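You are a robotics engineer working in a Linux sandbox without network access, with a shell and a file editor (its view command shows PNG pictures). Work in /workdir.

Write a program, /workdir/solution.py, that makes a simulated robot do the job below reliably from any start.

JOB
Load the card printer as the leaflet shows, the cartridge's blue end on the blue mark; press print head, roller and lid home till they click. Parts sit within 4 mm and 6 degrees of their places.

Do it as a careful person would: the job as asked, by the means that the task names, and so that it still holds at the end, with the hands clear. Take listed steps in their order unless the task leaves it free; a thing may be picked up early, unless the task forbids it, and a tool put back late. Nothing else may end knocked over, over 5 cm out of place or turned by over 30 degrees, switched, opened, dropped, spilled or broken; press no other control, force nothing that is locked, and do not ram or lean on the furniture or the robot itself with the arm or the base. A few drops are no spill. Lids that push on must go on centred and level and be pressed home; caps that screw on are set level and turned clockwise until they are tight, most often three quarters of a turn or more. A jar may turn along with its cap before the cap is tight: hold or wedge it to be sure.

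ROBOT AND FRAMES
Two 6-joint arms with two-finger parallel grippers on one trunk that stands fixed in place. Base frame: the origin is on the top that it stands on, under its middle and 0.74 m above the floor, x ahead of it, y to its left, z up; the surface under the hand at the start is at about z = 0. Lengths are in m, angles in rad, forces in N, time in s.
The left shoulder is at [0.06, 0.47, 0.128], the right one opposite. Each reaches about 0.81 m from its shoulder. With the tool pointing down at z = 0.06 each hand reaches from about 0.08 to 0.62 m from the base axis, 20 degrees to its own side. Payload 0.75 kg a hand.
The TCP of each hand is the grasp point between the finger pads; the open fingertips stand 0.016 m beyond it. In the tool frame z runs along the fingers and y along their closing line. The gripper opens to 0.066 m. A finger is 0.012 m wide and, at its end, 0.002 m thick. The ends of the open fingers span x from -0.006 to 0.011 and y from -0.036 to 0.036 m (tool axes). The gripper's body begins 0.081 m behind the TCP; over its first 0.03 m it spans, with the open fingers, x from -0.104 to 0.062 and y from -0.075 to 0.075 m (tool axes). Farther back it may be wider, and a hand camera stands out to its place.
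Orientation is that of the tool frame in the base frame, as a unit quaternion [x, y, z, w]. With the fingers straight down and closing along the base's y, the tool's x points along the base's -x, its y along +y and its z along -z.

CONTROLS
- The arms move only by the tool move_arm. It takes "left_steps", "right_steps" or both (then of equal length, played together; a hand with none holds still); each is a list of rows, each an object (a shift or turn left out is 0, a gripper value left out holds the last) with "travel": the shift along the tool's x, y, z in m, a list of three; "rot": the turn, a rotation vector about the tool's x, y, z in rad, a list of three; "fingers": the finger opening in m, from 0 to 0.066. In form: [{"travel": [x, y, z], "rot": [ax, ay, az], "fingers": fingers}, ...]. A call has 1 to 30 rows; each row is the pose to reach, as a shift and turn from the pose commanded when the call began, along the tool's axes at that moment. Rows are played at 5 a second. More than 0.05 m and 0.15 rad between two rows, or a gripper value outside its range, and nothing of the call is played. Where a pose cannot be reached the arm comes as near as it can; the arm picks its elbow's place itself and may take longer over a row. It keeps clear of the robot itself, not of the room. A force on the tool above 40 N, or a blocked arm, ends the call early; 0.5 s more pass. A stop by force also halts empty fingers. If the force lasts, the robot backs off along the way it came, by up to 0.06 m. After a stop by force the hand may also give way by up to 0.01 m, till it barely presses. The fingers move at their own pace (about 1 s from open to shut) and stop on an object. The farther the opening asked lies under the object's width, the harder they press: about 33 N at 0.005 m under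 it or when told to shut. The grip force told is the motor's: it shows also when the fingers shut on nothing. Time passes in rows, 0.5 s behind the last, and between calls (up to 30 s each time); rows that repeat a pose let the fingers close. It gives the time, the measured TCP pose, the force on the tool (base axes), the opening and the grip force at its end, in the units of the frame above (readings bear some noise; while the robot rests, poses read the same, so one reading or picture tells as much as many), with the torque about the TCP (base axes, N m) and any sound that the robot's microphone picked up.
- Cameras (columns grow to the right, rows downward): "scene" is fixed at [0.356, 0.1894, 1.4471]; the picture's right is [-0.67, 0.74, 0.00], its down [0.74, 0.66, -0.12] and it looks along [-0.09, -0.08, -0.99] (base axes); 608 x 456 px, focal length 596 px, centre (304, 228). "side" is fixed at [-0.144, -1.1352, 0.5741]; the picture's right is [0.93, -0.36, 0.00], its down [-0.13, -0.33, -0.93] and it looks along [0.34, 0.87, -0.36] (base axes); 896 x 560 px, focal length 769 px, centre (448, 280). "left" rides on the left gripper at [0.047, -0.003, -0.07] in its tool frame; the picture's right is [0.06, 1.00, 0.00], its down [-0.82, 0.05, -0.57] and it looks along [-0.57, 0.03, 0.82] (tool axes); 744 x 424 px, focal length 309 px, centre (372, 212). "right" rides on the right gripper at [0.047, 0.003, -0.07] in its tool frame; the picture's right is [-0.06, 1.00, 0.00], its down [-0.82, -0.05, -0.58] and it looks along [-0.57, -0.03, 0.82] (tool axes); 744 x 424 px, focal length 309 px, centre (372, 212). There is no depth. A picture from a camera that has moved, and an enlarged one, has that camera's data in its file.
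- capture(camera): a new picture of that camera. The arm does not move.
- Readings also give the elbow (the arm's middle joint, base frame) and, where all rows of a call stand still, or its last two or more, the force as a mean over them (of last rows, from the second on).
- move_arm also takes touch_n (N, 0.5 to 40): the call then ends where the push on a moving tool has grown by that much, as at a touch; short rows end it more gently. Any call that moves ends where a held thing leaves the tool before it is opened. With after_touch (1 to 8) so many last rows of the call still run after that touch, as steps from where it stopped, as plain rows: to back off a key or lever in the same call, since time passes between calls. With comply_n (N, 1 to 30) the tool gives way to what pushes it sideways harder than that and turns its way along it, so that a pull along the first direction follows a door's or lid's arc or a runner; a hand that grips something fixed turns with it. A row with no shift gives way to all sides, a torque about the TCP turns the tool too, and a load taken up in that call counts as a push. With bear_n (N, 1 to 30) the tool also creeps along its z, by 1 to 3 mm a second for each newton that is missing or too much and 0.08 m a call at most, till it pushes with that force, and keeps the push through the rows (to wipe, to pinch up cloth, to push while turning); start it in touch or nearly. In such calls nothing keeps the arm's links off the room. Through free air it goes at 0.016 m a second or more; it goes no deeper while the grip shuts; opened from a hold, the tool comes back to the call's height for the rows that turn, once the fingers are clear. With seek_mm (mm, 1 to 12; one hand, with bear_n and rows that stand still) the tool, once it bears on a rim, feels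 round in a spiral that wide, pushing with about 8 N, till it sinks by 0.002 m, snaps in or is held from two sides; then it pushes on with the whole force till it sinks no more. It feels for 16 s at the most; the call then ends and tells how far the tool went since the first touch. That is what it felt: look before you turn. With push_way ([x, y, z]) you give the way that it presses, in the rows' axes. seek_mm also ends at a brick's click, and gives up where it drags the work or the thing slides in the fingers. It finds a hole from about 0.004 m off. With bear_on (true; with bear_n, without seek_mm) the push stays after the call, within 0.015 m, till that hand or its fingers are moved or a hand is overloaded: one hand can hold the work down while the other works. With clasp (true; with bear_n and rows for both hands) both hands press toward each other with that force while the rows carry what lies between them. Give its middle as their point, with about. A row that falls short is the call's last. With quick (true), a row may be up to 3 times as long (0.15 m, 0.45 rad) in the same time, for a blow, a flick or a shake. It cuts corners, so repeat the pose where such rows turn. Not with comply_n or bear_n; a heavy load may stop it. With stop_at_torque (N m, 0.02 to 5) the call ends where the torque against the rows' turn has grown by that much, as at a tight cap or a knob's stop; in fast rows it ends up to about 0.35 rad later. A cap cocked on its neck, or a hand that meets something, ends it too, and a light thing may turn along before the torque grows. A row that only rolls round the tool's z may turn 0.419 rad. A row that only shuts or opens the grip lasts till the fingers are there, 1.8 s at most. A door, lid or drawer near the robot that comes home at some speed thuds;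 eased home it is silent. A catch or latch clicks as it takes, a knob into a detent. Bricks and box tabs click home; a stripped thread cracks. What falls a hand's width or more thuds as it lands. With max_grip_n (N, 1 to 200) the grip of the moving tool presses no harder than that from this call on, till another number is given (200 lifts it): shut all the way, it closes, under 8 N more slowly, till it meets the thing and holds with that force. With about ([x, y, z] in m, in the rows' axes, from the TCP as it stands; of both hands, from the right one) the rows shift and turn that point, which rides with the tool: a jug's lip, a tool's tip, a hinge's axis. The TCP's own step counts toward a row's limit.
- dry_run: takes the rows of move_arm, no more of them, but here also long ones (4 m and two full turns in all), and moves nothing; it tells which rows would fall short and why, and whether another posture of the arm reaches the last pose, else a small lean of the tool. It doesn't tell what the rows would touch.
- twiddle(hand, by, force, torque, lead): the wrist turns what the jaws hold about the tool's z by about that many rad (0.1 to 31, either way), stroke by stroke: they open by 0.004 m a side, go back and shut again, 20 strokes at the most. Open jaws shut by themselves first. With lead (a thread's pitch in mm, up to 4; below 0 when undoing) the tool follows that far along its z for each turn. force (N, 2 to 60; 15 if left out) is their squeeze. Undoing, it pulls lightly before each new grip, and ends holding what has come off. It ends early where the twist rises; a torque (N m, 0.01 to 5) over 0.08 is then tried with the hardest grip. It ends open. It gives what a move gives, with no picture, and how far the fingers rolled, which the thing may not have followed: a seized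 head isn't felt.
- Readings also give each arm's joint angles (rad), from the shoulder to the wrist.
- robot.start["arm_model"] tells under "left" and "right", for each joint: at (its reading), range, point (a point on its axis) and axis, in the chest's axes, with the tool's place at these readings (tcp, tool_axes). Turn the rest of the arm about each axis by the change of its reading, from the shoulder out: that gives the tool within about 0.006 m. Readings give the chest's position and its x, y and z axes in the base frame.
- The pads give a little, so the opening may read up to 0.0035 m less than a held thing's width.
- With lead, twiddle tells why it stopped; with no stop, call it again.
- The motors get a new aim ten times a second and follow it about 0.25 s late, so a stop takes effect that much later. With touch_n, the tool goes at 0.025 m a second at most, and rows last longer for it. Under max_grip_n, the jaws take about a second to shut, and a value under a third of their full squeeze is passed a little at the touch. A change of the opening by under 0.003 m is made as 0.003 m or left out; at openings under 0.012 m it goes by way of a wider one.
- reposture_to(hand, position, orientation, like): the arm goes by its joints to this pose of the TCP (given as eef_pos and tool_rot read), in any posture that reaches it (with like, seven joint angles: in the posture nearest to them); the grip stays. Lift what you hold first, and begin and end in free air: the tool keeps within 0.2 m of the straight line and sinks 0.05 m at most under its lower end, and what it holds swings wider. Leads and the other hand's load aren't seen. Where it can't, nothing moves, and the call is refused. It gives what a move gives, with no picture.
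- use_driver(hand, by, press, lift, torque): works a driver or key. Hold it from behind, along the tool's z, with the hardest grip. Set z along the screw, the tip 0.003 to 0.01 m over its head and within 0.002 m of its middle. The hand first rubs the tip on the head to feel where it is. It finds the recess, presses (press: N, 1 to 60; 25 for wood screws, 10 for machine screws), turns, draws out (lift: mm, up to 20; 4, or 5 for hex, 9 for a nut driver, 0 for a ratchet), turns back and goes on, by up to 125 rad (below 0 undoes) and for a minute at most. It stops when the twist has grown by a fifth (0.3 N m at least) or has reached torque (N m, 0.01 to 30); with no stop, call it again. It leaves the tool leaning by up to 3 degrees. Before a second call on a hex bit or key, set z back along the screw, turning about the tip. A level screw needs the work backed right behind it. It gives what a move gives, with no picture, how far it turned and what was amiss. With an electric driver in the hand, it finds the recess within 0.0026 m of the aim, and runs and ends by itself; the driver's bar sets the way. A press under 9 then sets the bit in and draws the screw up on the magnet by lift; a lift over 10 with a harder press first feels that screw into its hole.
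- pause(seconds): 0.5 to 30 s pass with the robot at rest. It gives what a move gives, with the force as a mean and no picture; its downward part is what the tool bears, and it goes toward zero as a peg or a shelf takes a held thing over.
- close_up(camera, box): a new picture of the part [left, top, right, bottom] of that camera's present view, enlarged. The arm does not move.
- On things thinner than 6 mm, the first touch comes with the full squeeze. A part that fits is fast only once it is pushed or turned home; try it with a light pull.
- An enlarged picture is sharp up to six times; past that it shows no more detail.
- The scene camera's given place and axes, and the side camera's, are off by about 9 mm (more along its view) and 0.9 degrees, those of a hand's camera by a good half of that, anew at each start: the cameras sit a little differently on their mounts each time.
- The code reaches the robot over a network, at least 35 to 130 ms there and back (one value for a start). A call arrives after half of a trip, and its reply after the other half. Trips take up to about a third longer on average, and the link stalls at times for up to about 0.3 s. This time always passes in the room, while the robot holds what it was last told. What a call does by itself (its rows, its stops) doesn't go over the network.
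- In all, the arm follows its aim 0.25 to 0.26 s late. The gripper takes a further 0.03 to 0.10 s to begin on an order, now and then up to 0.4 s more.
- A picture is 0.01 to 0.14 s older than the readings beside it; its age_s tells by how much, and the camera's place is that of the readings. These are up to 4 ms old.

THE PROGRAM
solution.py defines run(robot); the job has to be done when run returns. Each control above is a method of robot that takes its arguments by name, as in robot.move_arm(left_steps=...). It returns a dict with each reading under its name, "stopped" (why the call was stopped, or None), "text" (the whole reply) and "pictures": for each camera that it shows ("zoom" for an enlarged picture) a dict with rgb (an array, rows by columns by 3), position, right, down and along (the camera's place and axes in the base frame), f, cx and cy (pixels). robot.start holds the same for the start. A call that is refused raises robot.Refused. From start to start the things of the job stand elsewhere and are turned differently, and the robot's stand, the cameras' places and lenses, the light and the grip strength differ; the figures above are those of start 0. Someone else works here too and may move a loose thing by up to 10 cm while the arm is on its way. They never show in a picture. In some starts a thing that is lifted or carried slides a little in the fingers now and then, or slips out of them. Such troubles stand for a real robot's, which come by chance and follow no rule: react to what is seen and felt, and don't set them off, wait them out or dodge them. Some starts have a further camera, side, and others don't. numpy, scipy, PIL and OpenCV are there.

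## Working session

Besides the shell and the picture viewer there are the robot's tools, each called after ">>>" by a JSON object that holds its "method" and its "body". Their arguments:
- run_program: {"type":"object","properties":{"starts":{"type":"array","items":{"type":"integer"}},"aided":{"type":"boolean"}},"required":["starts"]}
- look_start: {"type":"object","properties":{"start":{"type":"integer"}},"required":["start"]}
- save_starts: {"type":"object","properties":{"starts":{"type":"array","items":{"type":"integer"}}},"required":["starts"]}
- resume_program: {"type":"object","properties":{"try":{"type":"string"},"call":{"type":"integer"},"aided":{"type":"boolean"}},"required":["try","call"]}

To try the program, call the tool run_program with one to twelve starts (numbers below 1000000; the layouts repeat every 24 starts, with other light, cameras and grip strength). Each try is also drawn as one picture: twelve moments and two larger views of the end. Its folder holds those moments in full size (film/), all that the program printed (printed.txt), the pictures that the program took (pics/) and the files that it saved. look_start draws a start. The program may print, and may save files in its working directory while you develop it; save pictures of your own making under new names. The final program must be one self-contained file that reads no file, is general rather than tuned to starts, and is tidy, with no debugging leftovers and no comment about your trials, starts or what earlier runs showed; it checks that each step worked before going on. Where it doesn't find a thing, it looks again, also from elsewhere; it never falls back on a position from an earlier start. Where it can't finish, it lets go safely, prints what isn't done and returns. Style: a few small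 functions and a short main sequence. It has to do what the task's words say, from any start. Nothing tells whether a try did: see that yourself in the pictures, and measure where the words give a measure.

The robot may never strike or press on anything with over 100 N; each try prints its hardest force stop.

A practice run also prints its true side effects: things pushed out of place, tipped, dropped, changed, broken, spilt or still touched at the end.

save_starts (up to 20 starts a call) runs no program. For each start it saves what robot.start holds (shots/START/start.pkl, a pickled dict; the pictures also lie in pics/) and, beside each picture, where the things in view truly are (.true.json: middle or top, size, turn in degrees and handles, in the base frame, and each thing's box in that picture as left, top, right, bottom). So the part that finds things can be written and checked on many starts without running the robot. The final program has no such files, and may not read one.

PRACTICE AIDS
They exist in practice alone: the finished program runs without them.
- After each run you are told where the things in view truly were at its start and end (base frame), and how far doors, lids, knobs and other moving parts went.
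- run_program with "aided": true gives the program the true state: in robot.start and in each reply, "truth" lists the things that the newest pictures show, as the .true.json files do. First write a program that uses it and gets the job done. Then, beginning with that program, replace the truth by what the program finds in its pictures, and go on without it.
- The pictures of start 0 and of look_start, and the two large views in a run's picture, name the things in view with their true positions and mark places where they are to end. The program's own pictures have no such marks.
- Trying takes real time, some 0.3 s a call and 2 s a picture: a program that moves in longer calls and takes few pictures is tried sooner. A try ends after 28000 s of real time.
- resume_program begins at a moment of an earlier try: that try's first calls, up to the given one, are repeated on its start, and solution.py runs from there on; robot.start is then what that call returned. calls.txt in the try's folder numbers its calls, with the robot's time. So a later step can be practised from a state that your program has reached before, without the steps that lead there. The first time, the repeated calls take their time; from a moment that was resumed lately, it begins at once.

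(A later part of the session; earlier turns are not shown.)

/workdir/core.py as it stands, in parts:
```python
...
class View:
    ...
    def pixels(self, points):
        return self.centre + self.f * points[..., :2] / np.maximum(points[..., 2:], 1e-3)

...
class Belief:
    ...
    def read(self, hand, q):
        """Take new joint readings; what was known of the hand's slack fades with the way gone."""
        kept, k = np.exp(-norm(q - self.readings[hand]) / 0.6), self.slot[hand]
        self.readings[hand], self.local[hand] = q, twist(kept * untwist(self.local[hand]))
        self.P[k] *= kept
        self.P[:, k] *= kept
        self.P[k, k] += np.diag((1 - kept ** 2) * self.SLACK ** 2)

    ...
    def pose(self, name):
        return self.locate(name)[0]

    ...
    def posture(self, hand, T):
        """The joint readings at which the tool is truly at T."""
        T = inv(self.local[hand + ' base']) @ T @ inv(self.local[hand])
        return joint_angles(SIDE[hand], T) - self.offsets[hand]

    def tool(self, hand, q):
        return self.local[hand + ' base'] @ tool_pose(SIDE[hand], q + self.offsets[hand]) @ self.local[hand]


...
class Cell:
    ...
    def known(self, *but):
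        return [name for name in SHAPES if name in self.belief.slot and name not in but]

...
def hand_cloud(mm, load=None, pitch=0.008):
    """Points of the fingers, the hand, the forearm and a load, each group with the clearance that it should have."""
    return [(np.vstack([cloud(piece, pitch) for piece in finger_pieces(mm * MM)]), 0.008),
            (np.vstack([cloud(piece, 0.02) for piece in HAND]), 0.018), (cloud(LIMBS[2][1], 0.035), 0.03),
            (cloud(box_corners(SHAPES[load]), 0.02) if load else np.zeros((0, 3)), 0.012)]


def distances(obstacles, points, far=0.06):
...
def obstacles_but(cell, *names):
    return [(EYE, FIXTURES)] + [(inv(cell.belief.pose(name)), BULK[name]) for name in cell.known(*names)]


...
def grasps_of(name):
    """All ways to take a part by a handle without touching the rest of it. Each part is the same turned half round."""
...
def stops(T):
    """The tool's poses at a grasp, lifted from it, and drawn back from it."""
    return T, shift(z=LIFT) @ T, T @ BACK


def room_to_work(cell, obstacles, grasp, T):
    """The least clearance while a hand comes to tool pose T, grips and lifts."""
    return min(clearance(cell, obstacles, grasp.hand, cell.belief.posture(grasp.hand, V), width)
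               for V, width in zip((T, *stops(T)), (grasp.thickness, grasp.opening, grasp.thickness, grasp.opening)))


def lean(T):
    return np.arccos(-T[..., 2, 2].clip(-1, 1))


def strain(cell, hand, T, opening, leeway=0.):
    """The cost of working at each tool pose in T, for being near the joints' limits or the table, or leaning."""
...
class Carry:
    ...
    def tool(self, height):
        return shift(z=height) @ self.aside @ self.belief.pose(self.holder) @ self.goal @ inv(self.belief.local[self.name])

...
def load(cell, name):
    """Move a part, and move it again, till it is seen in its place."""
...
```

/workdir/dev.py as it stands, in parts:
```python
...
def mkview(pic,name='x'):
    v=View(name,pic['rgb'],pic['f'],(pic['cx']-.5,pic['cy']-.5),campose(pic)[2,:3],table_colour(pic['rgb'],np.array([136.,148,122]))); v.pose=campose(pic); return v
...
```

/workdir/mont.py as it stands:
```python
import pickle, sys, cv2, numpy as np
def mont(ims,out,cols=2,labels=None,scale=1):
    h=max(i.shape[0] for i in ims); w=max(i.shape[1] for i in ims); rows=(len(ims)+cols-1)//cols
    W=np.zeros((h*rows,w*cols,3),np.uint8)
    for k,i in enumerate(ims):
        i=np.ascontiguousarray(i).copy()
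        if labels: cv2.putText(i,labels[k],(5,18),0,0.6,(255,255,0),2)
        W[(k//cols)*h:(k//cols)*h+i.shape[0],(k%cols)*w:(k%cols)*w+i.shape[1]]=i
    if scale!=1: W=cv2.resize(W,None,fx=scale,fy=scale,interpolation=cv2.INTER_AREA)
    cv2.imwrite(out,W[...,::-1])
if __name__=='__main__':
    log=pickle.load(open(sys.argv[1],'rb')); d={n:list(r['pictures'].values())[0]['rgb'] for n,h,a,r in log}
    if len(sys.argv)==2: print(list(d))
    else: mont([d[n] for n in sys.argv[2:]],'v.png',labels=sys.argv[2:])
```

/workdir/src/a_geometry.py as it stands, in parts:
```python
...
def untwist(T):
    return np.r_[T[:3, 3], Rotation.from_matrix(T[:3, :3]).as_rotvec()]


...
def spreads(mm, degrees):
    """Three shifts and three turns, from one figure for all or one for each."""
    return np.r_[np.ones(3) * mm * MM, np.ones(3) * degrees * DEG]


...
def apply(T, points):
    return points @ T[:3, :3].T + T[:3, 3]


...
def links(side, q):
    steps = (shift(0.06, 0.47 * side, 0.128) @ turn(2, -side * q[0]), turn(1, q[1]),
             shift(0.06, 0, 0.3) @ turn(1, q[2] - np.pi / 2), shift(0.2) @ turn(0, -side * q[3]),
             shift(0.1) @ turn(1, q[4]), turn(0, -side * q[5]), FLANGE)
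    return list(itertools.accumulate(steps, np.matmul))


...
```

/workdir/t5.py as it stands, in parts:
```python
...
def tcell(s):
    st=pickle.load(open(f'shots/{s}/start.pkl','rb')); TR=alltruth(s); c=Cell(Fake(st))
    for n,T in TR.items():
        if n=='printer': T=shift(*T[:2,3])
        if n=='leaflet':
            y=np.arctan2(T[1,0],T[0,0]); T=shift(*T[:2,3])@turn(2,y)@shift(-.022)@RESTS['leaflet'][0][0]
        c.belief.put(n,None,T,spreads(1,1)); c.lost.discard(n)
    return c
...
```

```bash
cd /workdir && cat dev.py t5.py t3.py p1.py ed.py build.py ov.py sh.sh; diff src_pre7/f_look.py src/f_look.py
```

```text
import pickle, json, time, os, sys
os.system('python3 /workdir/build.py')
sys.path.insert(0,'/workdir')
from core import *
from mont import mont
np.set_printoptions(precision=2,suppress=True,linewidth=200)
U=np.r_[[1e3]*3,[1/DEG]*3]
def rd(r,h):
    T=shift(*r[h+'_eef_pos']); T[:3,:3]=Rotation.from_quat(r[h+'_tool_rot']).as_matrix(); return T
def campose(pic):
    T=shift(*pic['position']); u,_,vt=np.linalg.svd(np.array([pic['right'],pic['down'],pic['along']]).T); T[:3,:3]=u@vt; return T
def mkview(pic,name='x'):
    v=View(name,pic['rgb'],pic['f'],(pic['cx']-.5,pic['cy']-.5),campose(pic)[2,:3],table_colour(pic['rgb'],np.array([136.,148,122]))); v.pose=campose(pic); return v
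NAME={'ribbon cartridge':'cartridge','card hopper':'hopper','blank card pack':'pack','card weight':'weight','print head':'head','cleaning roller':'roller','printer lid':'lid','card printer':'printer','card printer leaflet':'leaflet'}
def truth(things):
    out={}
    for t in things:
        n=NAME[t['name']]; y=t['yaw']*DEG
        out[n]=shift(*t['centre'])@(turn(2,y)@turn(1,np.pi/2) if t['tilt']>45 else turn(2,y+(0 if n in('head','roller') else np.pi/2)))@shift(z=-t['size'][2]/2)
    return out
def draw(name,v,M,im=None,z=1,col=(255,0,255),others=()):
    if im is None: im=cv2.resize((255*(v.rgb/255.)**.7*(.6+.4*v.free[...,None])).astype(np.uint8),None,fx=z,fy=z,interpolation=cv2.INTER_CUBIC)
    P,uv,n,w=seen_edges(SHAPES[name] if isinstance(name,str) else name,v,M,others)
    for p in (uv+.5)*z-.5: cv2.circle(im,tuple(int(x) for x in p*16),14,col,-1,cv2.LINE_AA,4)
    return im
from t3 import *
def tcell(s):
    st=pickle.load(open(f'shots/{s}/start.pkl','rb')); TR=alltruth(s); c=Cell(Fake(st))
    for n,T in TR.items():
        if n=='printer': T=shift(*T[:2,3])
        if n=='leaflet':
            y=np.arctan2(T[1,0],T[0,0]); T=shift(*T[:2,3])@turn(2,y)@shift(-.022)@RESTS['leaflet'][0][0]
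        c.belief.put(n,None,T,spreads(1,1)); c.lost.discard(n)
    return c
if __name__=='__main__':
  for s in map(int,sys.argv[1:]):
    c=tcell(s); print('START',s)
    for n,seat in SEATS.items():
        out=f'  {n:9s}'
        for i in range(5):
            t=time.time()
            try: g,pk,P,done=plan(c,n,[])
            except Hopeless as e: out+=' FAIL'; break
            A=c.belief.pose(n)@pk; B=P@g.tool; ob=obstacles_but(c,n)
            f=lambda T:f'{np.arccos(-T[2,2].clip(-1,1))/DEG:.0f}d s{strain(c,g.hand,T[None],g.opening)[0]:.1f} r{min(clearance(c,ob,g.hand,c.belief.posture(g.hand,X),g.opening) for X in stops(T)):.1f}'
            out+=f' | {g.hand[0]}{g.thickness*1e3:.0f}{"" if np.allclose(pk,g.tool) else "SKEW"} {f(A)} > {"" if done else P[:2,3]} {f(B)} {time.time()-t:.0f}s'
            c.belief.put(n,None,P,spreads(1,1))
            if done: break
        c.belief.put(n,None,c.belief.pose(seat.holder)@seat.pose,spreads(1,1))
        print(out,flush=True)
from dev import *
import core
class Fake:
    def __init__(s,st): s.start=st; s.pic=None
    def capture(s,camera): return {'pictures':s.pic or s.start['pictures']}
def alltruth(s):
    import glob; seen={}
    for f in glob.glob(f'shots/{s}/pics/*.true.json'):
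        for t in json.load(open(f))['things']: seen[t['name']]=t
    return truth(seen.values())
def err(n,T,TR):
    c=shift(*SHAPES[n].bounds().mean(0)); e=min((gap(TR[n]@c,T@turn(2,a)@c) for a in ((0,) if n in('cartridge','printer','leaflet') else (0,np.pi))),key=lambda e:norm(e[3:])); return e*U
os_=core.search; last=[]
def srch(*a,**k):
    r=os_(*a,**k); last.append(round(float(r[0]),2)); return r
core.search=srch
if __name__=='__main__':
  for s in map(int,sys.argv[1:]):
    st=pickle.load(open(f'shots/{s}/start.pkl','rb')); TR=alltruth(s); c=Cell(Fake(st)); t=time.time(); v=c.picture('scene'); out=''
    im=None
    for n in KEY_COLOUR:
        last.clear(); ok=c.discover(n,v)
        e=err(n,c.belief.pose(n),TR) if ok and n in TR and n!='leaflet' else np.zeros(6)
        out+=f' {n[:4]}:{"" if ok else "MISS"}{last[-1] if ok else ""}/{sorted(last[:-1] if ok else last)[::-1][:2]} {norm(e[:3]):.0f}mm {norm(e[3:]):.0f}d'.replace('0.','.').replace(', ',',')
        if ok: im=draw(n,v,c.belief.relate(n,v.camera)[0],im,2,others=c.hiders(n,v))
    print(s,f'{time.time()-t:.0f}s',out); cv2.imwrite(f'/tmp/sc{s}.png',im[...,::-1])
from t5 import *
c=tcell(7)
D=pickle.load(open('runs/022_start31/seen.pkl','rb')); d=[d for d in D if d['name']=='roller'][0]
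for n,T in d['poses'].items(): c.belief.put(n,None,T,spreads(1,1))
fails=[]
for i in range(3):
    m=plan(c,'roller',fails); T=c.belief.pose('roller')@m.pick; g=m.grasp; q=c.belief.posture(g.hand,T); F=links(1,q)
    print(g.hand,q,'tips z',min(apply(T,p)[:,2].min() for p in finger_pieces(g.opening))*1e3,'room',room_to_work(c,obstacles_but(c,'roller'),g,T))
    for k,p in enumerate(HAND):
        P=apply(T,cloud(p,.005)); r=np.hypot(P[:,0]-.06,P[:,1]-.47); j=r.argmin()
        print('  piece',k,'min r',r[j]*1e3//1,'at z',P[j,2]*1e3//1,[distances([(inv(F[i]),pp[None,[0,-1]])],P,.2).min()*1e3//1 for i,pp in LIMBS[:2]])
    J=jacobian(1,q); J=adjoint(shift(*-T[:3,3]))@J; print('  force per Nm',np.linalg.inv(J.T)[:3].round(1).tolist()); print('  stiffness N/mm',1/np.diag(J@np.diag(YIELD)@J.T)[:3]/1e3)
    fails.append((g,1))
def sub(path, old, new):
    path='/workdir/src/'+path; s=open(path).read(); assert s.count(old)==1, (path, s.count(old), old[:70]); open(path,'w').write(s.replace(old,new))
def cut(path, a, b, new):
    path='/workdir/src/'+path; s=open(path).read(); i=s.index(a); j=s.index(b,i) if b else len(s); open(path,'w').write(s[:i]+new+s[j:])
import glob,sys
parts=sorted(glob.glob('/workdir/src/[a-z]_*.py'))
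open('/workdir/core.py','w').write('\n\n'.join(open(p).read() for p in parts))
import sys,cv2,glob,os
from mont import mont
# ov.py RUN n n n ... [crop=x0,y0,x1,y1] [s=scale] [c=cols] [raw]
a=sys.argv[2:]; o=dict(x.split('=') for x in a if '=' in x); ns=[int(x) for x in a if x.isdigit()]
ims=[cv2.imread(f'{sys.argv[1]}/o{n:03d}.jpg')[...,::-1] for n in ns]
if 'crop' in o: x0,y0,x1,y1=map(int,o['crop'].split(',')); ims=[i[y0:y1,x0:x1] for i in ims]
s=float(o.get('s',1)); ims=[cv2.resize(i,None,fx=s,fy=s,interpolation=cv2.INTER_CUBIC if s>1 else cv2.INTER_AREA) for i in ims]
if os.path.exists('v.png'): os.remove('v.png')
mont(ims,'v.png',int(o.get('c',2)),[str(n) for n in ns])
# sh.sh RUNDIR from to [width]
awk -v a=$2 -v b=$3 '{n=substr($1,2)+0} n>=a&&n<=b' runs/$1/trace.txt | grep -v "touch push 0.0\|  grip [1-9]" | cut -c1-${4:-175}
34a35
>         self.dropped = {}
113c114
<             explained = overlap(shape, view, pads @ part, [TINT[colour] for colour in KEY_COLOUR[name]])
---
>             explained = overlap(shape, view, pads @ part, KEY_TINTS[name])
```

```bash
cd /workdir && export OMP_NUM_THREADS=1 && cp solution.py stub.py && python3 - <<'E'
import glob
open('/workdir/solution.py','w').write('\n\n'.join(open(p).read() for p in sorted(glob.glob('/workdir/src_pre7/[a-z]_*.py'))))
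E
python3 -c "import solution; print('ok')"; cat stub.py; (timeout 550 python3 t5.py 0 1 2 3 > a.txt 2>&1 &) ; sleep 1; echo started
```

```text
ok
import sys; sys.path.insert(0,'/workdir')
from wrap import run
started
```

>>> {"method": "run_program", "body": {"starts": [2]}}

```text
start 2: the program ran to its end; ended at 756 s after 390 calls; force stops 0; side effects: none; picture: runs/023_start2/film.png
truly, at the start (base frame, m): ribbon cartridge middle [0.417, 0.221, 0.031], turned 7.0 degrees; card hopper middle [0.112, -0.141, 0.028], turned -85.0 degrees; blank card pack middle [0.358, 0.446, 0.015], turned -148.0 degrees; card weight middle [0.615, 0.306, 0.017], turned -121.0 degrees; print head middle [0.31, 0.283, 0.012], turned -173.0 degrees; cleaning roller middle [0.222, 0.247, 0.01], turned 93.0 degrees; printer lid middle [0.402, -0.4, 0.028], turned 98.0 degrees; card printer middle [0.355, -0.015, 0.053], turned -90.0 degrees; card printer leaflet middle [0.612, -0.014, 0.133], turned -92.0 degrees
truly, at the end (base frame, m): ribbon cartridge middle [0.355, 0.071, 0.091], turned -90.0 degrees; card hopper middle [0.355, -0.126, 0.088], turned 90.0 degrees; blank card pack middle [0.355, -0.127, 0.079], turned -90.0 degrees; card weight middle [0.357, -0.126, 0.111], turned -90.0 degrees; print head middle [0.355, 0.07, 0.075], turned -90.0 degrees; cleaning roller middle [0.355, -0.018, 0.082], turned 90.0 degrees; printer lid middle [0.355, 0.05, 0.126], turned -90.0 degrees
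```

```bash
cd /workdir && cp solution.py fallback_pre7.py && cp stub.py solution.py; cat a.txt
```

```text
START 0
  head      | l60 0d s0.0 r0.7 > [0.41 0.48] 0d s0.0 r2.0 9s | l28 50d s0.8 r2.0 > [0.41 0.48] 40d s0.5 r2.0 2s | l12 0d s0.0 r2.0 >  0d s0.0 r0.9 1s
  roller    | l28 0d s0.0 r1.3 > [0.53 0.36] 0d s0.0 r2.0 3s | l28 50d s0.8 r2.0 > [0.53 0.36] 40d s0.5 r2.0 2s | l28 10d s0.0 r2.0 >  10d s0.2 r2.0 1s
  cartridge | l12 0d s0.0 r2.0 >  0d s0.0 r2.0 2s
  lid       | r12 20d s0.1 r1.6 >  20d s0.4 r1.7 1s
  hopper    | r3 0d s0.0 r1.1 >  0d s0.0 r2.0 2s
  pack      | l54 10d s0.1 r2.0 > [0.13 0.08] 10d s0.0 r1.1 7s | r54 0d s0.8 r0.9 >  0d s0.0 r0.7 6s
  weight    | l36 10d s0.0 r2.0 > [ 0.13 -0.  ] 10d s0.1 r0.9 17s | r36 10d s0.0 r0.9 >  10d s0.0 r1.3 1s
START 1
  head      | l28 30d s1.3 r0.9 > [0.49 0.44] 60d s1.2 r1.3 9s | l28 10d s0.0 r2.0 >  10d s0.1 r1.6 1s
  roller    | r28 10d s0.0 r1.2 > [ 0.29 -0.32] 10d s0.1 r2.0 13s | r28 50d s0.8 r1.3 > [ 0.29 -0.4 ] 40d s0.5 r1.6 3s | r28 10d s0.1 r2.0 >  10d s0.0 r1.0 1s
  cartridge | l34 10d s0.0 r2.0 >  10d s0.2 r2.0 0s
  lid       | r12 20d s0.1 r2.0 >  20d s0.2 r1.7 0s
  hopper    | r3 0d s0.0 r2.0 >  0d s0.0 r2.0 1s
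  pack      | l54 10d s0.1 r2.0 > [ 0.17 -0.04] 10d s0.0 r1.2 3s | r54 0d s0.0 r1.9 >  0d s0.0 r0.7 5s
  weight    | l36 0d s0.0 r2.0 > [0.17 0.04] 0d s0.0 r1.9 1s | r36 0d s0.0 r1.9 >  0d s0.0 r1.5 1s
START 2
  head      | l28 30d s0.6 r1.9 > [0.45 0.36] 60d s1.2 r1.3 2s | l12 0d s0.0 r2.0 >  0d s0.0 r0.9 1s
  roller    | l28 40d s2.0 r1.1 > [0.13 0.2 ] 50d s1.0 r1.6 3s | l28 20d s0.1 r1.9 >  20d s0.2 r2.0 1s
  cartridge | l34 10d s0.0 r1.4 >  10d s0.0 r2.0 0s
  lid       | r12 30d s0.3 r2.0 >  30d s0.4 r1.7 0s
  hopper    | r3 0d s0.0 r1.2 >  0d s0.0 r2.0 1s
  pack      | l54 0d s0.0 r2.0 > [ 0.17 -0.  ] 0d s0.0 r2.0 4s | r54 0d s0.0 r1.9 >  0d s0.0 r0.7 5s
  weight    | l36 20d s0.1 r2.0 > [0.17 0.04] 20d s0.1 r1.1 2s | r36 0d s0.0 r1.9 >  0d s0.0 r1.5 1s
START 3
  head      | l28 50d s1.5 r0.8 > [0.13 0.2 ] 40d s0.5 r1.0 4s | l12 0d s0.0 r2.0 >  0d s0.0 r0.9 1s
  roller    | l28 50d s0.8 r2.0 > [0.33 0.48] 40d s0.5 r2.0 1s | l28 10d s0.0 r2.0 >  10d s0.1 r2.0 1s
  cartridge | l34 0d s0.1 r2.0 >  0d s0.0 r2.0 0s
  lid       | r12 40d s0.5 r2.0 > [0.13 0.2 ] 40d s0.6 r1.0 1s | l12 10d s0.0 r2.0 >  10d s0.0 r1.5 0s
  hopper    | r3 0d s0.0 r1.9 >  0d s0.0 r2.0 1s
  pack      | l54 0d s0.0 r2.0 > [ 0.17 -0.  ] 0d s0.0 r2.0 5s | r54 0d s0.0 r1.9 >  0d s0.0 r0.7 5s
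  weight    | l36 0d s0.8 r0.3 > [ 0.17 -0.  ] 0d s0.0 r1.9 16s | r12 10d s0.0 r1.1 >  10d s0.0 r1.3 1s
```

```bash
mkdir -p /tmp/pre7 && cd /tmp/pre7 && cp /workdir/fallback_pre7.py core.py && sed -e "/build.py/d" -e "s#/workdir#/tmp/pre7#" /workdir/dev.py > dev.py && cp /workdir/t3.py /workdir/mont.py . && ln -sfn /workdir/shots shots && sed -e "s/strain(c,g.hand,T\[None\],g.opening)\[0\]/0/" /workdir/t5.py > t5.py && export OMP_NUM_THREADS=1 && (timeout 550 python3 t5.py 0 1 2 3 4 5 6 7 8 9 10 11 > /workdir/b.txt 2>&1 &) ; cd /workdir; timeout 550 python3 t5.py 4 5 6 7 8 9 10 11 >> a.txt 2>&1; python3 - <<'E'
import re
A=open('/workdir/a.txt').read().split('\n'); B=open('/workdir/b.txt').read().split('\n')
f=lambda s:re.sub(r' s[\d.]+| \d+s(?= \||$)','',s).replace('  ',' ')
for a,b in zip(A,B):
    if a.startswith('START'): print(a); continue
    if a.split() and a.split()[0] in('head','roller','weight') or a.count('|')!=b.count('|') or 'r0.' in a and 'pack' not in a:
        print('N',f(a)); print('O',f(b))
E
```

```text
START 0
N  head   | l60 0d r0.7 > [0.41 0.48] 0d r2.0 | l28 50d r2.0 > [0.41 0.48] 40d r2.0 | l12 0d r2.0 > 0d r0.9
O  head   | l60 0d r0.7 > [0.41 0.48] 0d r2.0 | l28 50d r2.0 > [0.41 0.48] 40d r2.0 | l12 0d r2.0 > 0d r0.9
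N  roller  | l28 0d r1.3 > [0.53 0.36] 0d r2.0 | l28 50d r2.0 > [0.53 0.36] 40d r2.0 | l28 10d r2.0 > 10d r2.0
O  roller  | l28 0d r1.3 > [0.53 0.36] 0d r2.0 | l28 50d r2.0 > [0.53 0.36] 40d r2.0 | l28 10d r2.0 > 10d r2.0
N  weight  | l36 10d r2.0 > [ 0.13 -0. ] 10d r0.9 | r36 10d r0.9 > 10d r1.3
O  weight  | l36 10d r2.0 > [ 0.13 -0. ] 10d r0.9 | r36 10d r0.9 > 10d r1.3
START 1
N  head   | l28 30d r0.9 > [0.49 0.44] 60d r1.3 | l28 10d r2.0 > 10d r1.6
O  head   | l28 30d r0.9 > [0.49 0.44] 60d r1.3 | l12 10d r2.0 > 10d r0.8
N  roller  | r28 10d r1.2 > [ 0.29 -0.32] 10d r2.0 | r28 50d r1.3 > [ 0.29 -0.4 ] 40d r1.6 | r28 10d r2.0 > 10d r1.0
O  roller  | r28 0d r1.7 > [ 0.29 -0.32] 0d r2.0 | r28 50d r1.3 > [ 0.29 -0.4 ] 40d r1.6 | r28 10d r2.0 > 10d r1.0
N  weight  | l36 0d r2.0 > [0.17 0.04] 0d r1.9 | r36 0d r1.9 > 0d r1.5
O  weight  | l36 0d r2.0 > [0.17 0.04] 0d r1.9 | r36 0d r1.9 > 0d r1.5
START 2
N  head   | l28 30d r1.9 > [0.45 0.36] 60d r1.3 | l12 0d r2.0 > 0d r0.9
O  head   | l28 30d r1.9 > [0.45 0.36] 60d r1.3 | l12 0d r2.0 > 0d r0.9
N  roller  | l28 40d r1.1 > [0.13 0.2 ] 50d r1.6 | l28 20d r1.9 > 20d r2.0
O  roller  | l28 0d r1.8 > [0.13 0.2 ] 0d r2.0 | l28 50d r1.5 > [0.13 0.2 ] 40d r1.3 | l28 20d r2.0 > 20d r2.0
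N  weight  | l36 20d r2.0 > [0.17 0.04] 20d r1.1 | r36 0d r1.9 > 0d r1.5
O  weight  | l36 20d r2.0 > [0.17 0.04] 20d r1.1 | r36 0d r1.9 > 0d r1.5
START 3
N  head   | l28 50d r0.8 > [0.13 0.2 ] 40d r1.0 | l12 0d r2.0 > 0d r0.9
O  head   | l28 50d r0.8 > [0.13 0.2 ] 40d r1.0 | l12 0d r2.0 > 0d r0.9
N  roller  | l28 50d r2.0 > [0.33 0.48] 40d r2.0 | l28 10d r2.0 > 10d r2.0
O  roller  | l28 50d r2.0 > [0.33 0.48] 40d r2.0 | l28 10d r2.0 > 10d r2.0
N  weight  | l36 0d r0.3 > [ 0.17 -0. ] 0d r1.9 | r12 10d r1.1 > 10d r1.3
O  weight  | l36SKEW 16d r0.4 > [ 0.17 -0. ] 10d r1.1 | r12 10d r1.6 > 10d r1.3
START 4
N  head   | l29 10d r1.4 > [0.53 0.48] 10d r2.0 | l28 50d r1.5 > [0.53 0.48] 40d r1.3 | l12 10d r2.0 > 10d r0.8
O  head   | l29 10d r1.4 > [0.53 0.48] 10d r2.0 | l28 50d r1.5 > [0.53 0.48] 40d r1.3 | l12 10d r2.0 > 10d r0.8
N  roller  | r28 0d r0.9 > [ 0.53 -0.4 ] 0d r1.0 | r28 50d r1.1 > [ 0.53 -0.4 ] 40d r1.0 | r28 0d r2.0 > 0d r1.5
O  roller  | r28 0d r0.9 > [ 0.53 -0.4 ] 0d r1.0 | r28 50d r1.1 > [ 0.53 -0.4 ] 40d r1.0 | r28 0d r2.0 > 0d r1.5
N  weight  | l12 10d r1.8 > [0.13 0.04] 10d r1.1 | r12 0d r0.7 > 0d r1.5
O  weight  | l12 10d r1.8 > [0.13 0.04] 10d r1.1 | r12 0d r0.7 > 0d r1.5
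START 5
N  head   | l29 0d r1.8 > [0.13 0.24] 0d r2.0 | l28 40d r1.3 > [0.37 0.48] 50d r2.0 | l28 10d r2.0 > 10d r1.6
O  head   | l29 0d r1.8 > [0.37 0.48] 0d r2.0 | l28 50d r1.2 > [0.37 0.48] 40d r1.0 | l12 10d r2.0 > 10d r0.8
N  roller  | l28 0d r1.1 > [0.37 0.48] 0d r2.0 | l28 50d r2.0 > [ 0.13 -0.04] 40d r1.6 | r28 10d r0.9 > 10d r1.0
O  roller  | l28 0d r1.1 > [0.37 0.48] 0d r2.0 | l28 50d r2.0 > [ 0.13 -0.04] 40d r1.6 | r28 10d r0.9 > 10d r1.0
N  weight  | l12 0d r2.0 > [ 0.17 -0. ] 0d r2.0 | r12 0d r1.9 > 0d r1.5
O  weight  | l12 0d r2.0 > [ 0.17 -0. ] 0d r2.0 | r12 0d r1.9 > 0d r1.5
START 6
N  head   | l29 0d r2.0 > [0.49 0.44] 0d r2.0 | l28 50d r2.0 > [0.49 0.44] 40d r1.3 | l28 10d r2.0 > 10d r1.6
O  head   | l29 0d r2.0 > [0.49 0.44] 0d r2.0 | l28 50d r2.0 > [0.49 0.44] 40d r1.3 | l12 10d r2.0 > 10d r0.8
N  roller  | l28 30d r0.6 > [0.13 0.08] 60d r1.2 | r28 10d r0.5 > 10d r1.0
O  roller  | l28 30d r0.6 > [0.13 0.08] 60d r1.2 | r28 10d r0.5 > 10d r1.0
N  weight  | l12 0d r1.4 > [ 0.17 -0. ] 0d r2.0 | r12 0d r1.9 > 0d r1.5
O  weight  | l12 0d r1.4 > [ 0.17 -0. ] 0d r2.0 | r12 0d r1.9 > 0d r1.5
START 7
N  head   | l29 10d r1.0 > [0.41 0.48] 10d r2.0 | l28 50d r2.0 > [0.41 0.48] 40d r2.0 | l12 0d r2.0 > 0d r0.9
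O  head   | l29 10d r1.0 > [0.41 0.48] 10d r2.0 | l28 50d r2.0 > [0.41 0.48] 40d r2.0 | l12 0d r2.0 > 0d r0.9
N  roller  FAIL
O  roller  | l28SKEW 16d r0.7 > [0.41 0.48] 10d r2.0 | l28 50d r2.0 > [0.41 0.48] 40d r2.0 | l28 10d r2.0 > 10d r2.0
N  weight  | l12 0d r2.0 > [0.17 0.08] 0d r2.0 | r12 10d r1.8 > 10d r1.3
O  weight  | l12 0d r2.0 > [0.17 0.08] 0d r2.0 | r12 10d r1.8 > 10d r1.3
START 8
N  head   | r14SKEW 16d r0.6 > [ 0.13 -0.28] 10d r2.0 | r28 40d r2.0 > [ 0.21 -0.28] 50d r0.7 | r28 20d r1.6 > 20d r1.5
O  head   | r14SKEW 16d r0.6 > [ 0.13 -0.28] 10d r2.0 | r28 40d r2.0 > [ 0.21 -0.28] 50d r0.7 | r28 20d r1.5 > 20d r1.3
N  roller  | l28 10d r0.8 > [0.33 0.48] 10d r2.0 | l28 40d r2.0 > [0.13 0.04] 50d r0.8 | r28 0d r0.7 > 0d r1.5
O  roller  | l28 10d r1.0 > [0.33 0.48] 10d r2.0 | l28 40d r2.0 > [0.13 0.04] 50d r0.8 | r28 0d r0.7 > 0d r1.5
N  weight  | l12 0d r2.0 > [0.17 0.04] 0d r1.9 | r12 0d r1.9 > 0d r1.5
O  weight  | l12 0d r2.0 > [0.17 0.04] 0d r1.9 | r12 0d r1.9 > 0d r1.5
START 9
N  head   | l28 10d r1.2 > [0.13 0.04] 10d r1.2 | l28 40d r1.0 > [0.13 0.04] 50d r0.9 | l12 0d r1.3 > 0d r0.9
O  head   | l28 20d r1.8 > [0.13 0.04] 20d r1.9 | l28 40d r1.0 > [0.13 0.04] 50d r0.9 | l12 0d r1.3 > 0d r0.9
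N  roller  | l28 10d r1.0 > [0.53 0.48] 10d r2.0 | l28 50d r2.0 > [0.53 0.48] 40d r1.1 | l28 20d r2.0 > 20d r2.0
O  roller  | l28 10d r1.0 > [0.53 0.48] 10d r2.0 | l28 50d r2.0 > [0.53 0.48] 40d r1.1 | l28 20d r2.0 > 20d r2.0
N  weight  | l12 0d r2.0 > [0.17 0.04] 0d r1.9 | r12 0d r1.9 > 0d r1.5
O  weight  | l12 0d r2.0 > [0.17 0.04] 0d r1.9 | r12 0d r1.9 > 0d r1.5
START 10
N  head   | l29 0d r1.3 > [0.49 0.44] 0d r2.0 | l28 50d r2.0 > [0.49 0.44] 40d r1.0 | l12 0d r2.0 > 0d r0.9
O  head   | l29 0d r1.3 > [0.49 0.44] 0d r2.0 | l28 50d r2.0 > [0.49 0.44] 40d r1.0 | l12 0d r2.0 > 0d r0.9
N  roller  | l28 40d r0.7 > [0.41 0.44] 50d r2.0 | l28 10d r2.0 > 10d r2.0
O  roller  | l28 40d r0.9 > [0.41 0.44] 50d r2.0 | l28 10d r2.0 > 10d r2.0
N  weight  | l36 0d r1.6 > [0.17 0.08] 0d r2.0 | r36 10d r1.8 > 10d r1.3
O  weight  | l36 0d r1.6 > [0.17 0.08] 0d r2.0 | r36 10d r1.8 > 10d r1.3
START 11
N  head   | l28 30d r1.2 > [0.53 0.4 ] 60d r2.0 | l28 10d r2.0 > 10d r1.6
O  head   | l28 30d r1.2 > [0.53 0.4 ] 60d r1.3 | l12 10d r2.0 > 10d r0.8
N  roller  | l28 0d r1.0 > [0.13 0.2 ] 0d r2.0 | l28 50d r0.9 > [ 0.13 -0.16] 40d r1.3 | r28 10d r2.0 > 10d r1.0
O  roller  | l28 0d r1.0 > [0.13 0.2 ] 0d r2.0 | l28 50d r0.9 > [ 0.13 -0.16] 40d r1.3 | r28 10d r2.0 > 10d r1.0
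N  weight  | l12 0d r2.0 > [0.17 0.04] 0d r1.9 | r12 0d r1.9 > 0d r1.5
O  weight  | l12 0d r2.0 > [0.17 0.04] 0d r1.9 | r12 0d r1.9 > 0d r1.5
```

```bash
cd /workdir && export OMP_NUM_THREADS=1 && cat > p3.py <<'E'
from t5 import *
for s in (7,31):
    if s==7: c=tcell(7)
    else:
        D=pickle.load(open('runs/022_start31/seen.pkl','rb')); d=[d for d in D if d['name']=='roller'][0]
        for n,T in d['poses'].items(): c.belief.put(n,None,T,spreads(1,1))
    for n in c.known(): print(n,c.belief.pose(n)[:3,3]*1e3//1, untwist(c.belief.pose(n))[3:]/DEG//1)
    here=c.belief.pose('roller'); print(here)
    ob=obstacles_but(c,'roller','head'); out=[]
    for g in grasps_of('roller'):
        for (sk,_),e in zip(SKEWS,g.skews):
            T=here@g.tool@sk; s_=strain(c,g.hand,T[None],g.opening)[0]
            if np.isfinite(s_): out.append((room_to_work(c,ob,g,T),s_,e,g.hand,g.thickness,g.cost,lean(T)/DEG,(g.tool@PAD)[:3,3]*1e3,c.belief.posture(g.hand,T)))
    for o in sorted(out,key=lambda o:-o[0])[:12]: print(*[f'{x:.2f}' if isinstance(x,float) else x for x in o])
E
python3 p3.py; ls shots/7/pics
```

```text
printer [355.  35.   0.] [0. 0. 0.]
head [282. 519.  11.] [ 115.   21. -116.]
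roller [176. 339.   9.] [ 122.    9. -123.]
cartridge [338. 322.   0.] [  0.   0. -37.]
lid [ 417. -329.    0.] [ 0.  0. 98.]
hopper [ 179. -153.    0.] [  -0.   -0. -147.]
pack [517. 387.   0.] [ 0.  0. 67.]
weight [107. 169.   0.] [  -0.   -0. -104.]
[[-0.    0.16 -0.99  0.18]
 [-0.   -0.99 -0.16  0.34]
 [-1.    0.    0.    0.01]
 [ 0.    0.    0.    1.  ]]
0.67 0.53 inf left 0.03 0.40 15.57 [ 0.  0. 39.] [ 0.95 -0.17  2.55  0.07  1.02  0.7 ]
0.64 0.58 inf left 0.03 0.40 15.57 [ 0.  0. 39.] [ 0.98 -0.19  2.56  0.08  1.03 -2.42]
0.13 0.63 inf left 0.03 0.15 12.00 [ 0.  0. 35.] [ 1.1  -0.22  2.59 -0.08  0.98  0.96]
0.13 0.68 inf left 0.03 0.15 12.00 [ 0.  0. 35.] [ 1.13 -0.24  2.6  -0.07  0.98 -2.16]
0.11 0.57 2.00 left 0.03 0.40 15.57 [ 0.  0. 39.] [ 0.98 -0.19  2.56  0.08  1.03 -2.07]
0.11 0.54 2.00 left 0.03 0.40 15.57 [ 0.  0. 39.] [ 0.95 -0.17  2.55  0.07  1.03  1.05]
0.10 0.55 inf left 0.03 0.40 15.57 [ 0.  0. 39.] [ 0.95 -0.18  2.56  0.07  1.03  1.39]
0.10 0.56 inf left 0.03 0.40 15.57 [ 0.  0. 39.] [ 0.98 -0.18  2.56  0.08  1.03 -1.72]
0.02 0.64 2.00 left 0.03 0.15 12.00 [ 0.  0. 35.] [ 1.09 -0.22  2.59 -0.08  0.98  1.3 ]
0.02 0.67 2.00 left 0.03 0.15 12.00 [ 0.  0. 35.] [ 1.13 -0.23  2.6  -0.07  0.98 -1.81]
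-0.08 0.83 inf left 0.03 0.15 15.57 [ 0.  0. 35.] [ 1.31 -0.25  2.63 -0.23  0.97 -1.85]
-0.08 0.79 inf left 0.03 0.15 15.57 [ 0.  0. 35.] [ 1.28 -0.24  2.62 -0.24  0.97  1.26]
printer [358.  38.  -1.] [-1.  0.  0.]
head [357. 124.  60.] [ 0.  0. 90.]
roller [178. 343.   9.] [ 122.    9. -123.]
cartridge [340. 326.   0.] [  0.   0. -36.]
lid [ 421. -326.   -1.] [ 0. -1. 98.]
hopper [ 182. -151.    0.] [   0.    0. -147.]
pack [518. 392.  -1.] [-1. -1. 67.]
weight [108. 171.  -1.] [-1. -1. 77.]
leaflet [550.  57. 133.] [ -4. -60.  -7.]
[[ 0.01  0.16 -0.99  0.18]
 [ 0.   -0.99 -0.16  0.34]
 [-1.   -0.   -0.01  0.01]
 [ 0.    0.    0.    1.  ]]
0.58 0.56 inf left 0.03 0.40 15.40 [ 0.  0. 39.] [ 0.94 -0.18  2.56  0.06  1.02  0.7 ]
0.47 0.61 inf left 0.03 0.40 15.40 [ 0.  0. 39.] [ 0.97 -0.2   2.57  0.07  1.03 -2.43]
-0.03 0.67 inf left 0.03 0.15 12.05 [ 0.  0. 35.] [ 1.09 -0.23  2.6  -0.09  0.97  0.95]
-0.03 0.72 inf left 0.03 0.15 12.05 [ 0.  0. 35.] [ 1.12 -0.25  2.61 -0.08  0.98 -2.16]
-0.11 0.68 inf left 0.03 0.40 12.05 [ 0.  0. 39.] [ 1.11 -0.23  2.6  -0.08  0.98  0.97]
-0.11 0.73 inf left 0.03 0.40 12.05 [ 0.  0. 39.] [ 1.14 -0.25  2.61 -0.08  0.98 -2.15]
-0.18 0.58 inf left 0.03 0.40 15.40 [ 0.  0. 39.] [ 0.94 -0.18  2.57  0.06  1.02  1.39]
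-0.18 0.59 inf left 0.03 0.40 15.40 [ 0.  0. 39.] [ 0.97 -0.19  2.57  0.07  1.03 -1.73]
-0.23 0.60 2.00 left 0.03 0.40 15.40 [ 0.  0. 39.] [ 0.97 -0.19  2.57  0.07  1.03 -2.08]
-0.23 0.57 2.00 left 0.03 0.40 15.40 [ 0.  0. 39.] [ 0.94 -0.18  2.56  0.06  1.02  1.04]
-0.25 0.68 2.00 left 0.03 0.15 12.05 [ 0.  0. 35.] [ 1.09 -0.23  2.6  -0.09  0.98  1.3 ]
-0.25 0.71 2.00 left 0.03 0.15 12.05 [ 0.  0. 35.] [ 1.12 -0.24  2.61 -0.08  0.98 -1.81]
000_left.json
000_left.png
000_left.true.json
000_right.json
000_right.png
000_right.true.json
000_scene.json
000_scene.png
000_scene.true.json
000_side.json
000_side.png
000_side.true.json
```

```bash
cd /workdir && export OMP_NUM_THREADS=1 && cat > p3.py <<'E'
from t5 import *
c=tcell(7)
here=c.belief.pose('roller')
ob=obstacles_but(c,'roller','head'); out=[]
def parts(g,T):
    o=[]
    for V,w in zip((T,*stops(T)),(g.thickness,g.opening,g.thickness,g.opening)):
        q=c.belief.posture(g.hand,V); fr=links(1,q); own=[(inv(fr[i]),piece[None,[0,-1]]) for i,piece in LIMBS[:2]]
        H=hand_cloud(round(w/MM))
        o.append([int(distances(x,apply(fr[-1],H[j][0])).min()*1e3) for j in (0,1) for x in (ob,own[:1],own[1:])])
    return o[1:]
for g in grasps_of('roller'):
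    T=here@g.tool; s_=strain(c,g.hand,T[None],g.opening)[0]
    if np.isfinite(s_) and g.hand=='left': out.append((room_to_work(c,ob,g,T),s_,g.thickness,g.cost,lean(T)/DEG,(g.tool@PAD)[:3,3]*1e3,T[:3,0],parts(g,T)))
for o in sorted(out,key=lambda o:-o[0])[:14]: print(*[f'{x:.2f}' if isinstance(x,float) else x for x in o])
E
python3 p3.py; python3 -c "
import cv2
a=cv2.imread('shots/7/pics/000_scene.png'); cv2.imwrite('v.png',cv2.resize(a,None,fx=1.6,fy=1.6,interpolation=cv2.INTER_CUBIC))"
```

```text
-1.31 1.01 0.03 0.40 10.00 [ 0.  0. 39.] [-0.97 -0.15  0.17] [[-10, 32, 58, 9, 15, 39], [10, 39, 58, 60, 15, 53], [4, 37, 56, 60, 21, 56]]
-1.31 1.06 0.03 0.40 10.00 [ 0.  0. 39.] [ 0.97  0.15 -0.17] [[-10, 32, 59, 10, 11, 38], [10, 40, 58, 60, 15, 50], [4, 37, 55, 60, 17, 52]]
-1.37 1.44 0.03 0 10.00 [ 0.  0. 31.] [-0.97 -0.15 -0.17] [[-10, 26, 60, 7, 0, 32], [10, 35, 53, 60, 8, 37], [1, 23, 44, 60, 2, 31]]
-1.37 1.47 0.03 0 10.00 [ 0.  0. 31.] [0.97 0.15 0.17] [[-10, 25, 60, 9, 0, 30], [10, 34, 52, 60, 7, 34], [1, 23, 44, 60, 1, 30]]
-1.38 1.23 0.03 0.40 0.00 [ 0.  0. 39.] [-0.99 -0.16  0.  ] [[-11, 28, 60, 13, 6, 30], [8, 36, 54, 60, 12, 43], [3, 28, 49, 60, 7, 41]]
-1.38 1.27 0.03 0.40 0.00 [ 0.  0. 39.] [ 0.99  0.16 -0.  ] [[-11, 28, 60, 14, 3, 30], [8, 36, 54, 60, 12, 41], [3, 28, 48, 60, 7, 38]]
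-1.38 1.20 0.03 0.15 0.00 [ 0.  0. 35.] [-0.99 -0.16  0.  ] [[-11, 29, 60, 13, 8, 32], [11, 38, 56, 60, 12, 45], [3, 29, 50, 60, 8, 42]]
-1.38 1.25 0.03 0.15 0.00 [ 0.  0. 35.] [ 0.99  0.16 -0.  ] [[-11, 29, 60, 14, 5, 30], [11, 38, 56, 60, 12, 42], [3, 29, 50, 60, 7, 40]]
-1.63 1.45 0.03 0.15 10.00 [ 0.  0. 35.] [-0.97 -0.15 -0.17] [[-13, 25, 60, 8, 0, 31], [9, 34, 52, 60, 8, 36], [-1, 23, 44, 60, 2, 31]]
-1.63 1.48 0.03 0.15 10.00 [ 0.  0. 35.] [0.97 0.15 0.17] [[-13, 24, 60, 9, -1, 30], [9, 33, 51, 60, 7, 34], [-1, 22, 44, 60, 1, 29]]
-1.94 1.49 0.03 0.40 10.00 [ 0.  0. 39.] [0.97 0.15 0.17] [[-15, 23, 60, 9, -2, 29], [6, 32, 51, 60, 7, 33], [-2, 22, 43, 60, 1, 29]]
-1.94 1.46 0.03 0.40 10.00 [ 0.  0. 39.] [-0.97 -0.15 -0.17] [[-15, 24, 60, 8, 0, 30], [6, 33, 51, 60, 8, 35], [-2, 22, 44, 60, 2, 30]]
-2.18 1.68 0.03 0.40 20.00 [ 0.  0. 39.] [-0.93 -0.15 -0.34] [[-17, 16, 58, 3, -7, 24], [4, 25, 46, 53, 1, 28], [-2, 12, 36, 44, -2, 26]]
-2.18 1.69 0.03 0.40 20.00 [ 0.  0. 39.] [0.93 0.15 0.34] [[-17, 14, 57, 1, -9, 25], [4, 23, 44, 49, 0, 27], [-2, 10, 34, 40, -3, 25]]
```

View /workdir/v.png

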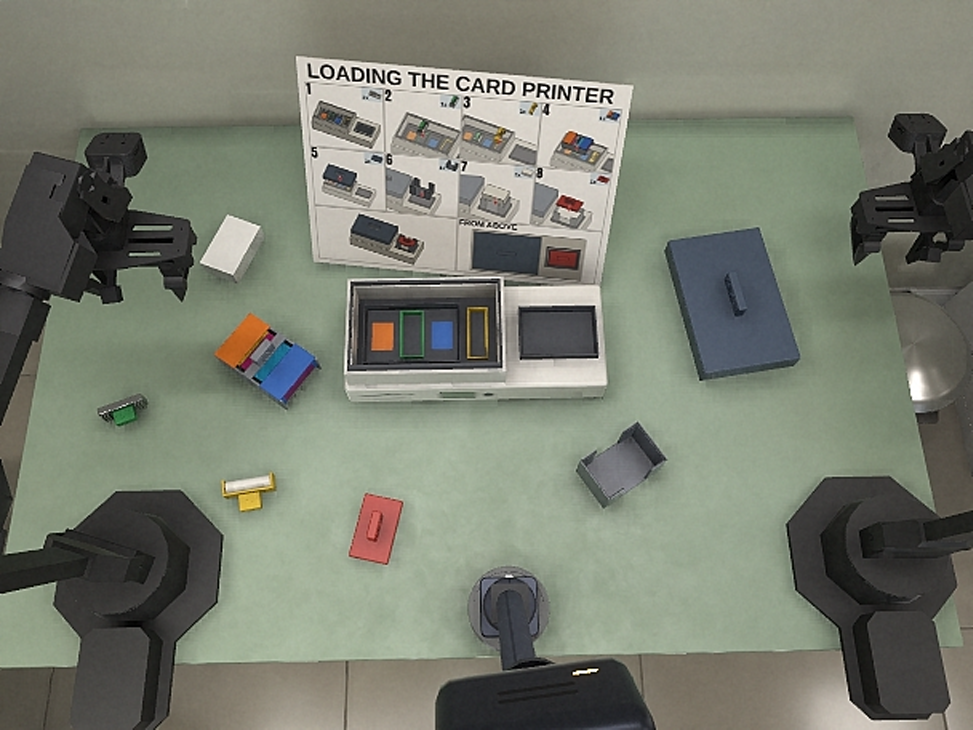

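```bash
cd /workdir && export OMP_NUM_THREADS=1; cat > p4.py <<'E'
from t5 import *
st=pickle.load(open('shots/7/start.pkl','rb')); p=st['pictures']['side']; v=mkview(p)
im=cv2.resize((255*(v.rgb/255.)**.6).astype(np.uint8),None,fx=3,fy=3,interpolation=cv2.INTER_CUBIC)
for z in (0,.086):
  for y in (-.47,.47):
    P=np.array([(.06+.124*np.cos(a),y+.124*np.sin(a),z) for a in np.arange(0,6.28,.15)]); uv=v.pixels(apply(inv(v.pose),P))*3+1
    for q in uv: cv2.circle(im,tuple(int(x) for x in q),2,(255,0,255),-1)
cv2.imwrite('v.png',im[700:1600,700:1900,::-1])
E
python3 p4.py
```

```text
(no output)
```

View /workdir/v.png

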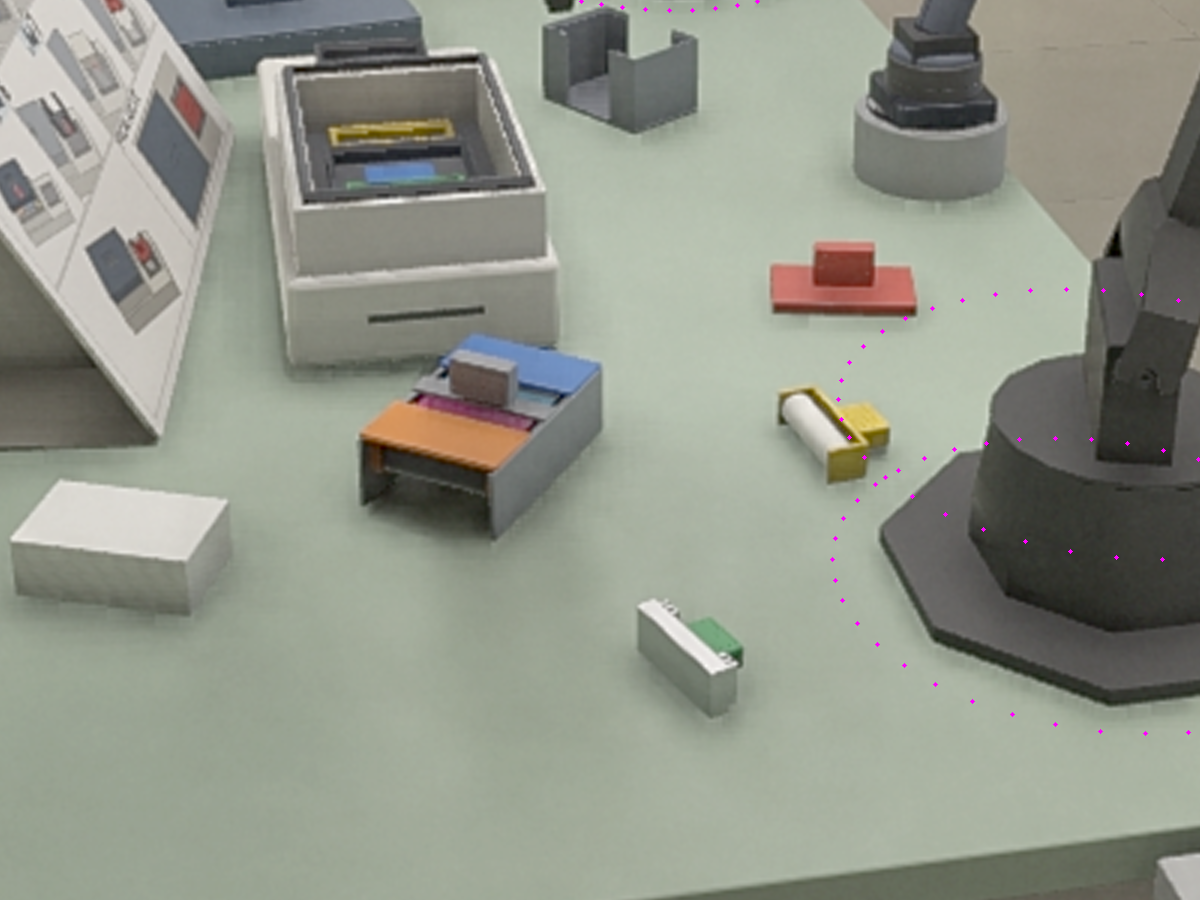

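```bash
cd /workdir && grep -h "TEXT" runs/01[7-9]*/trace.txt runs/02*/trace.txt | sed -e 's/^\[[0-9]*\]//' -e 's/[0-9][0-9.]*/N/g' | cut -c1-220 | sort | uniq -c | sort -rn | head -30; cat p2.py; ls runs | tail -45 | tr '\n' ' '; grep -l "itself\|short" runs/*/trace.txt
```

```text
    435    TEXT None ['stops so far: N, the hardest at N N']
     67    TEXT  ['heard: snap']
     14    TEXT  ["left hand out of reach, approached as far as the arm can: row N (row N: the arm would meet the robot's body; short by N m and N rad)"]
     12    TEXT None ['heard: snap']
      9    TEXT stopped in row N (left hand): the force on the tool passed its limit at N N (the readings are  []
      9    TEXT  ['heard: thud']
      6    TEXT stopped in row N (right hand): the held thing left the tool; the commanded pose is now the meas []
      6    TEXT stopped in row N (right hand): the force on the tool passed its limit at N N (the readings are from after the stop); the commanded pose is now the measured one ['stops so far: N, the hardest at N N', 'stopped in 
      6    TEXT stopped in row N (left hand): the force on the tool passed its limit at N N (the readings are from after the stop); the commanded pose is now the measured one ['stops so far: N, the hardest at N N', 'stopped in r
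      5    TEXT stopped in row N (left hand): the held thing left the tool; the commanded pose is now the measu []
      3    TEXT None ['heard: snap', 'stops so far: N, the hardest at N N']
      2    TEXT stopped in row N (right hand): the held thing left the tool; the commanded pose is now the meas ['heard: thud']
      1    TEXT stopped in row N (right hand): the held thing left the tool; the commanded pose is now the measured one ['heard: thud', 'stopped in row N (right hand): the held thing left the tool; the commanded pose is now the 
      1    TEXT stopped in row N (left hand): the held thing left the tool; the commanded pose is now the measured one ['stops so far: N, the hardest at N N', 'stopped in row N (left hand): the held thing left the tool; the comm
      1    TEXT stopped in row N (left hand): the held thing left the tool; the commanded pose is now the measured one ['stopped in row N (left hand): the held thing left the tool; the commanded pose is now the measured one']
      1    TEXT stopped in row N (left hand): the held thing left the tool; the commanded pose is now the meas ['heard: thud']
from dev import *
from scipy.spatial import ConvexHull
for n in SEATS:
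    B=SHAPES[n].boxes*1e3; P=np.vstack([corners(*b.T)*1e3 for b in B]); V=np.prod(B[:,1]-B[:,0],1); com=V@B.mean(1)/V.sum()
    H=ConvexHull(P); E=np.unique(H.equations.round(4),axis=0); out=[]
    for e in E:
        if e[0]<-1e-6 or e[1]<-1e-6: continue
        h=-(e[:3]@com+e[3]); F=P[abs(P@e[:3]+e[3])<.02]; u=unit(np.cross(e[:3],[.3,.5,.8])); w=np.cross(e[:3],u)
        h2=ConvexHull(np.c_[(F-com)@u,(F-com)@w]); m=-h2.equations[:,2].max()
        if m>-4: out.append(f'{"y" if e[0]>0 else "x" if e[1]>0 else ""}{"x" if e[0]>0 and e[1]>0 else ""}{np.arccos(-e[2])/DEG:.0f}(h{h:.0f} m{m:.1f})')
    print(n,com.round(1),' '.join(out))
014_start11 014_start2 014_start3 014_start4 014_start5 014_start6 014_start7 014_start8 014_start9 015_start2 016_start2 017_start0 017_start1 017_start3 017_start4 017_start5 017_start6 017_start7 017_start8 018_start1 018_start2 019_start0 019_start10 019_start11 019_start3 019_start4 019_start5 019_start6 019_start7 019_start8 019_start9 020_start2 021_start24 021_start25 021_start26 021_start27 021_start28 021_start29 022_start30 022_start31 022_start32 022_start33 022_start34 022_start35 023_start2 runs/019_start10/trace.txt
runs/019_start7/trace.txt
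```

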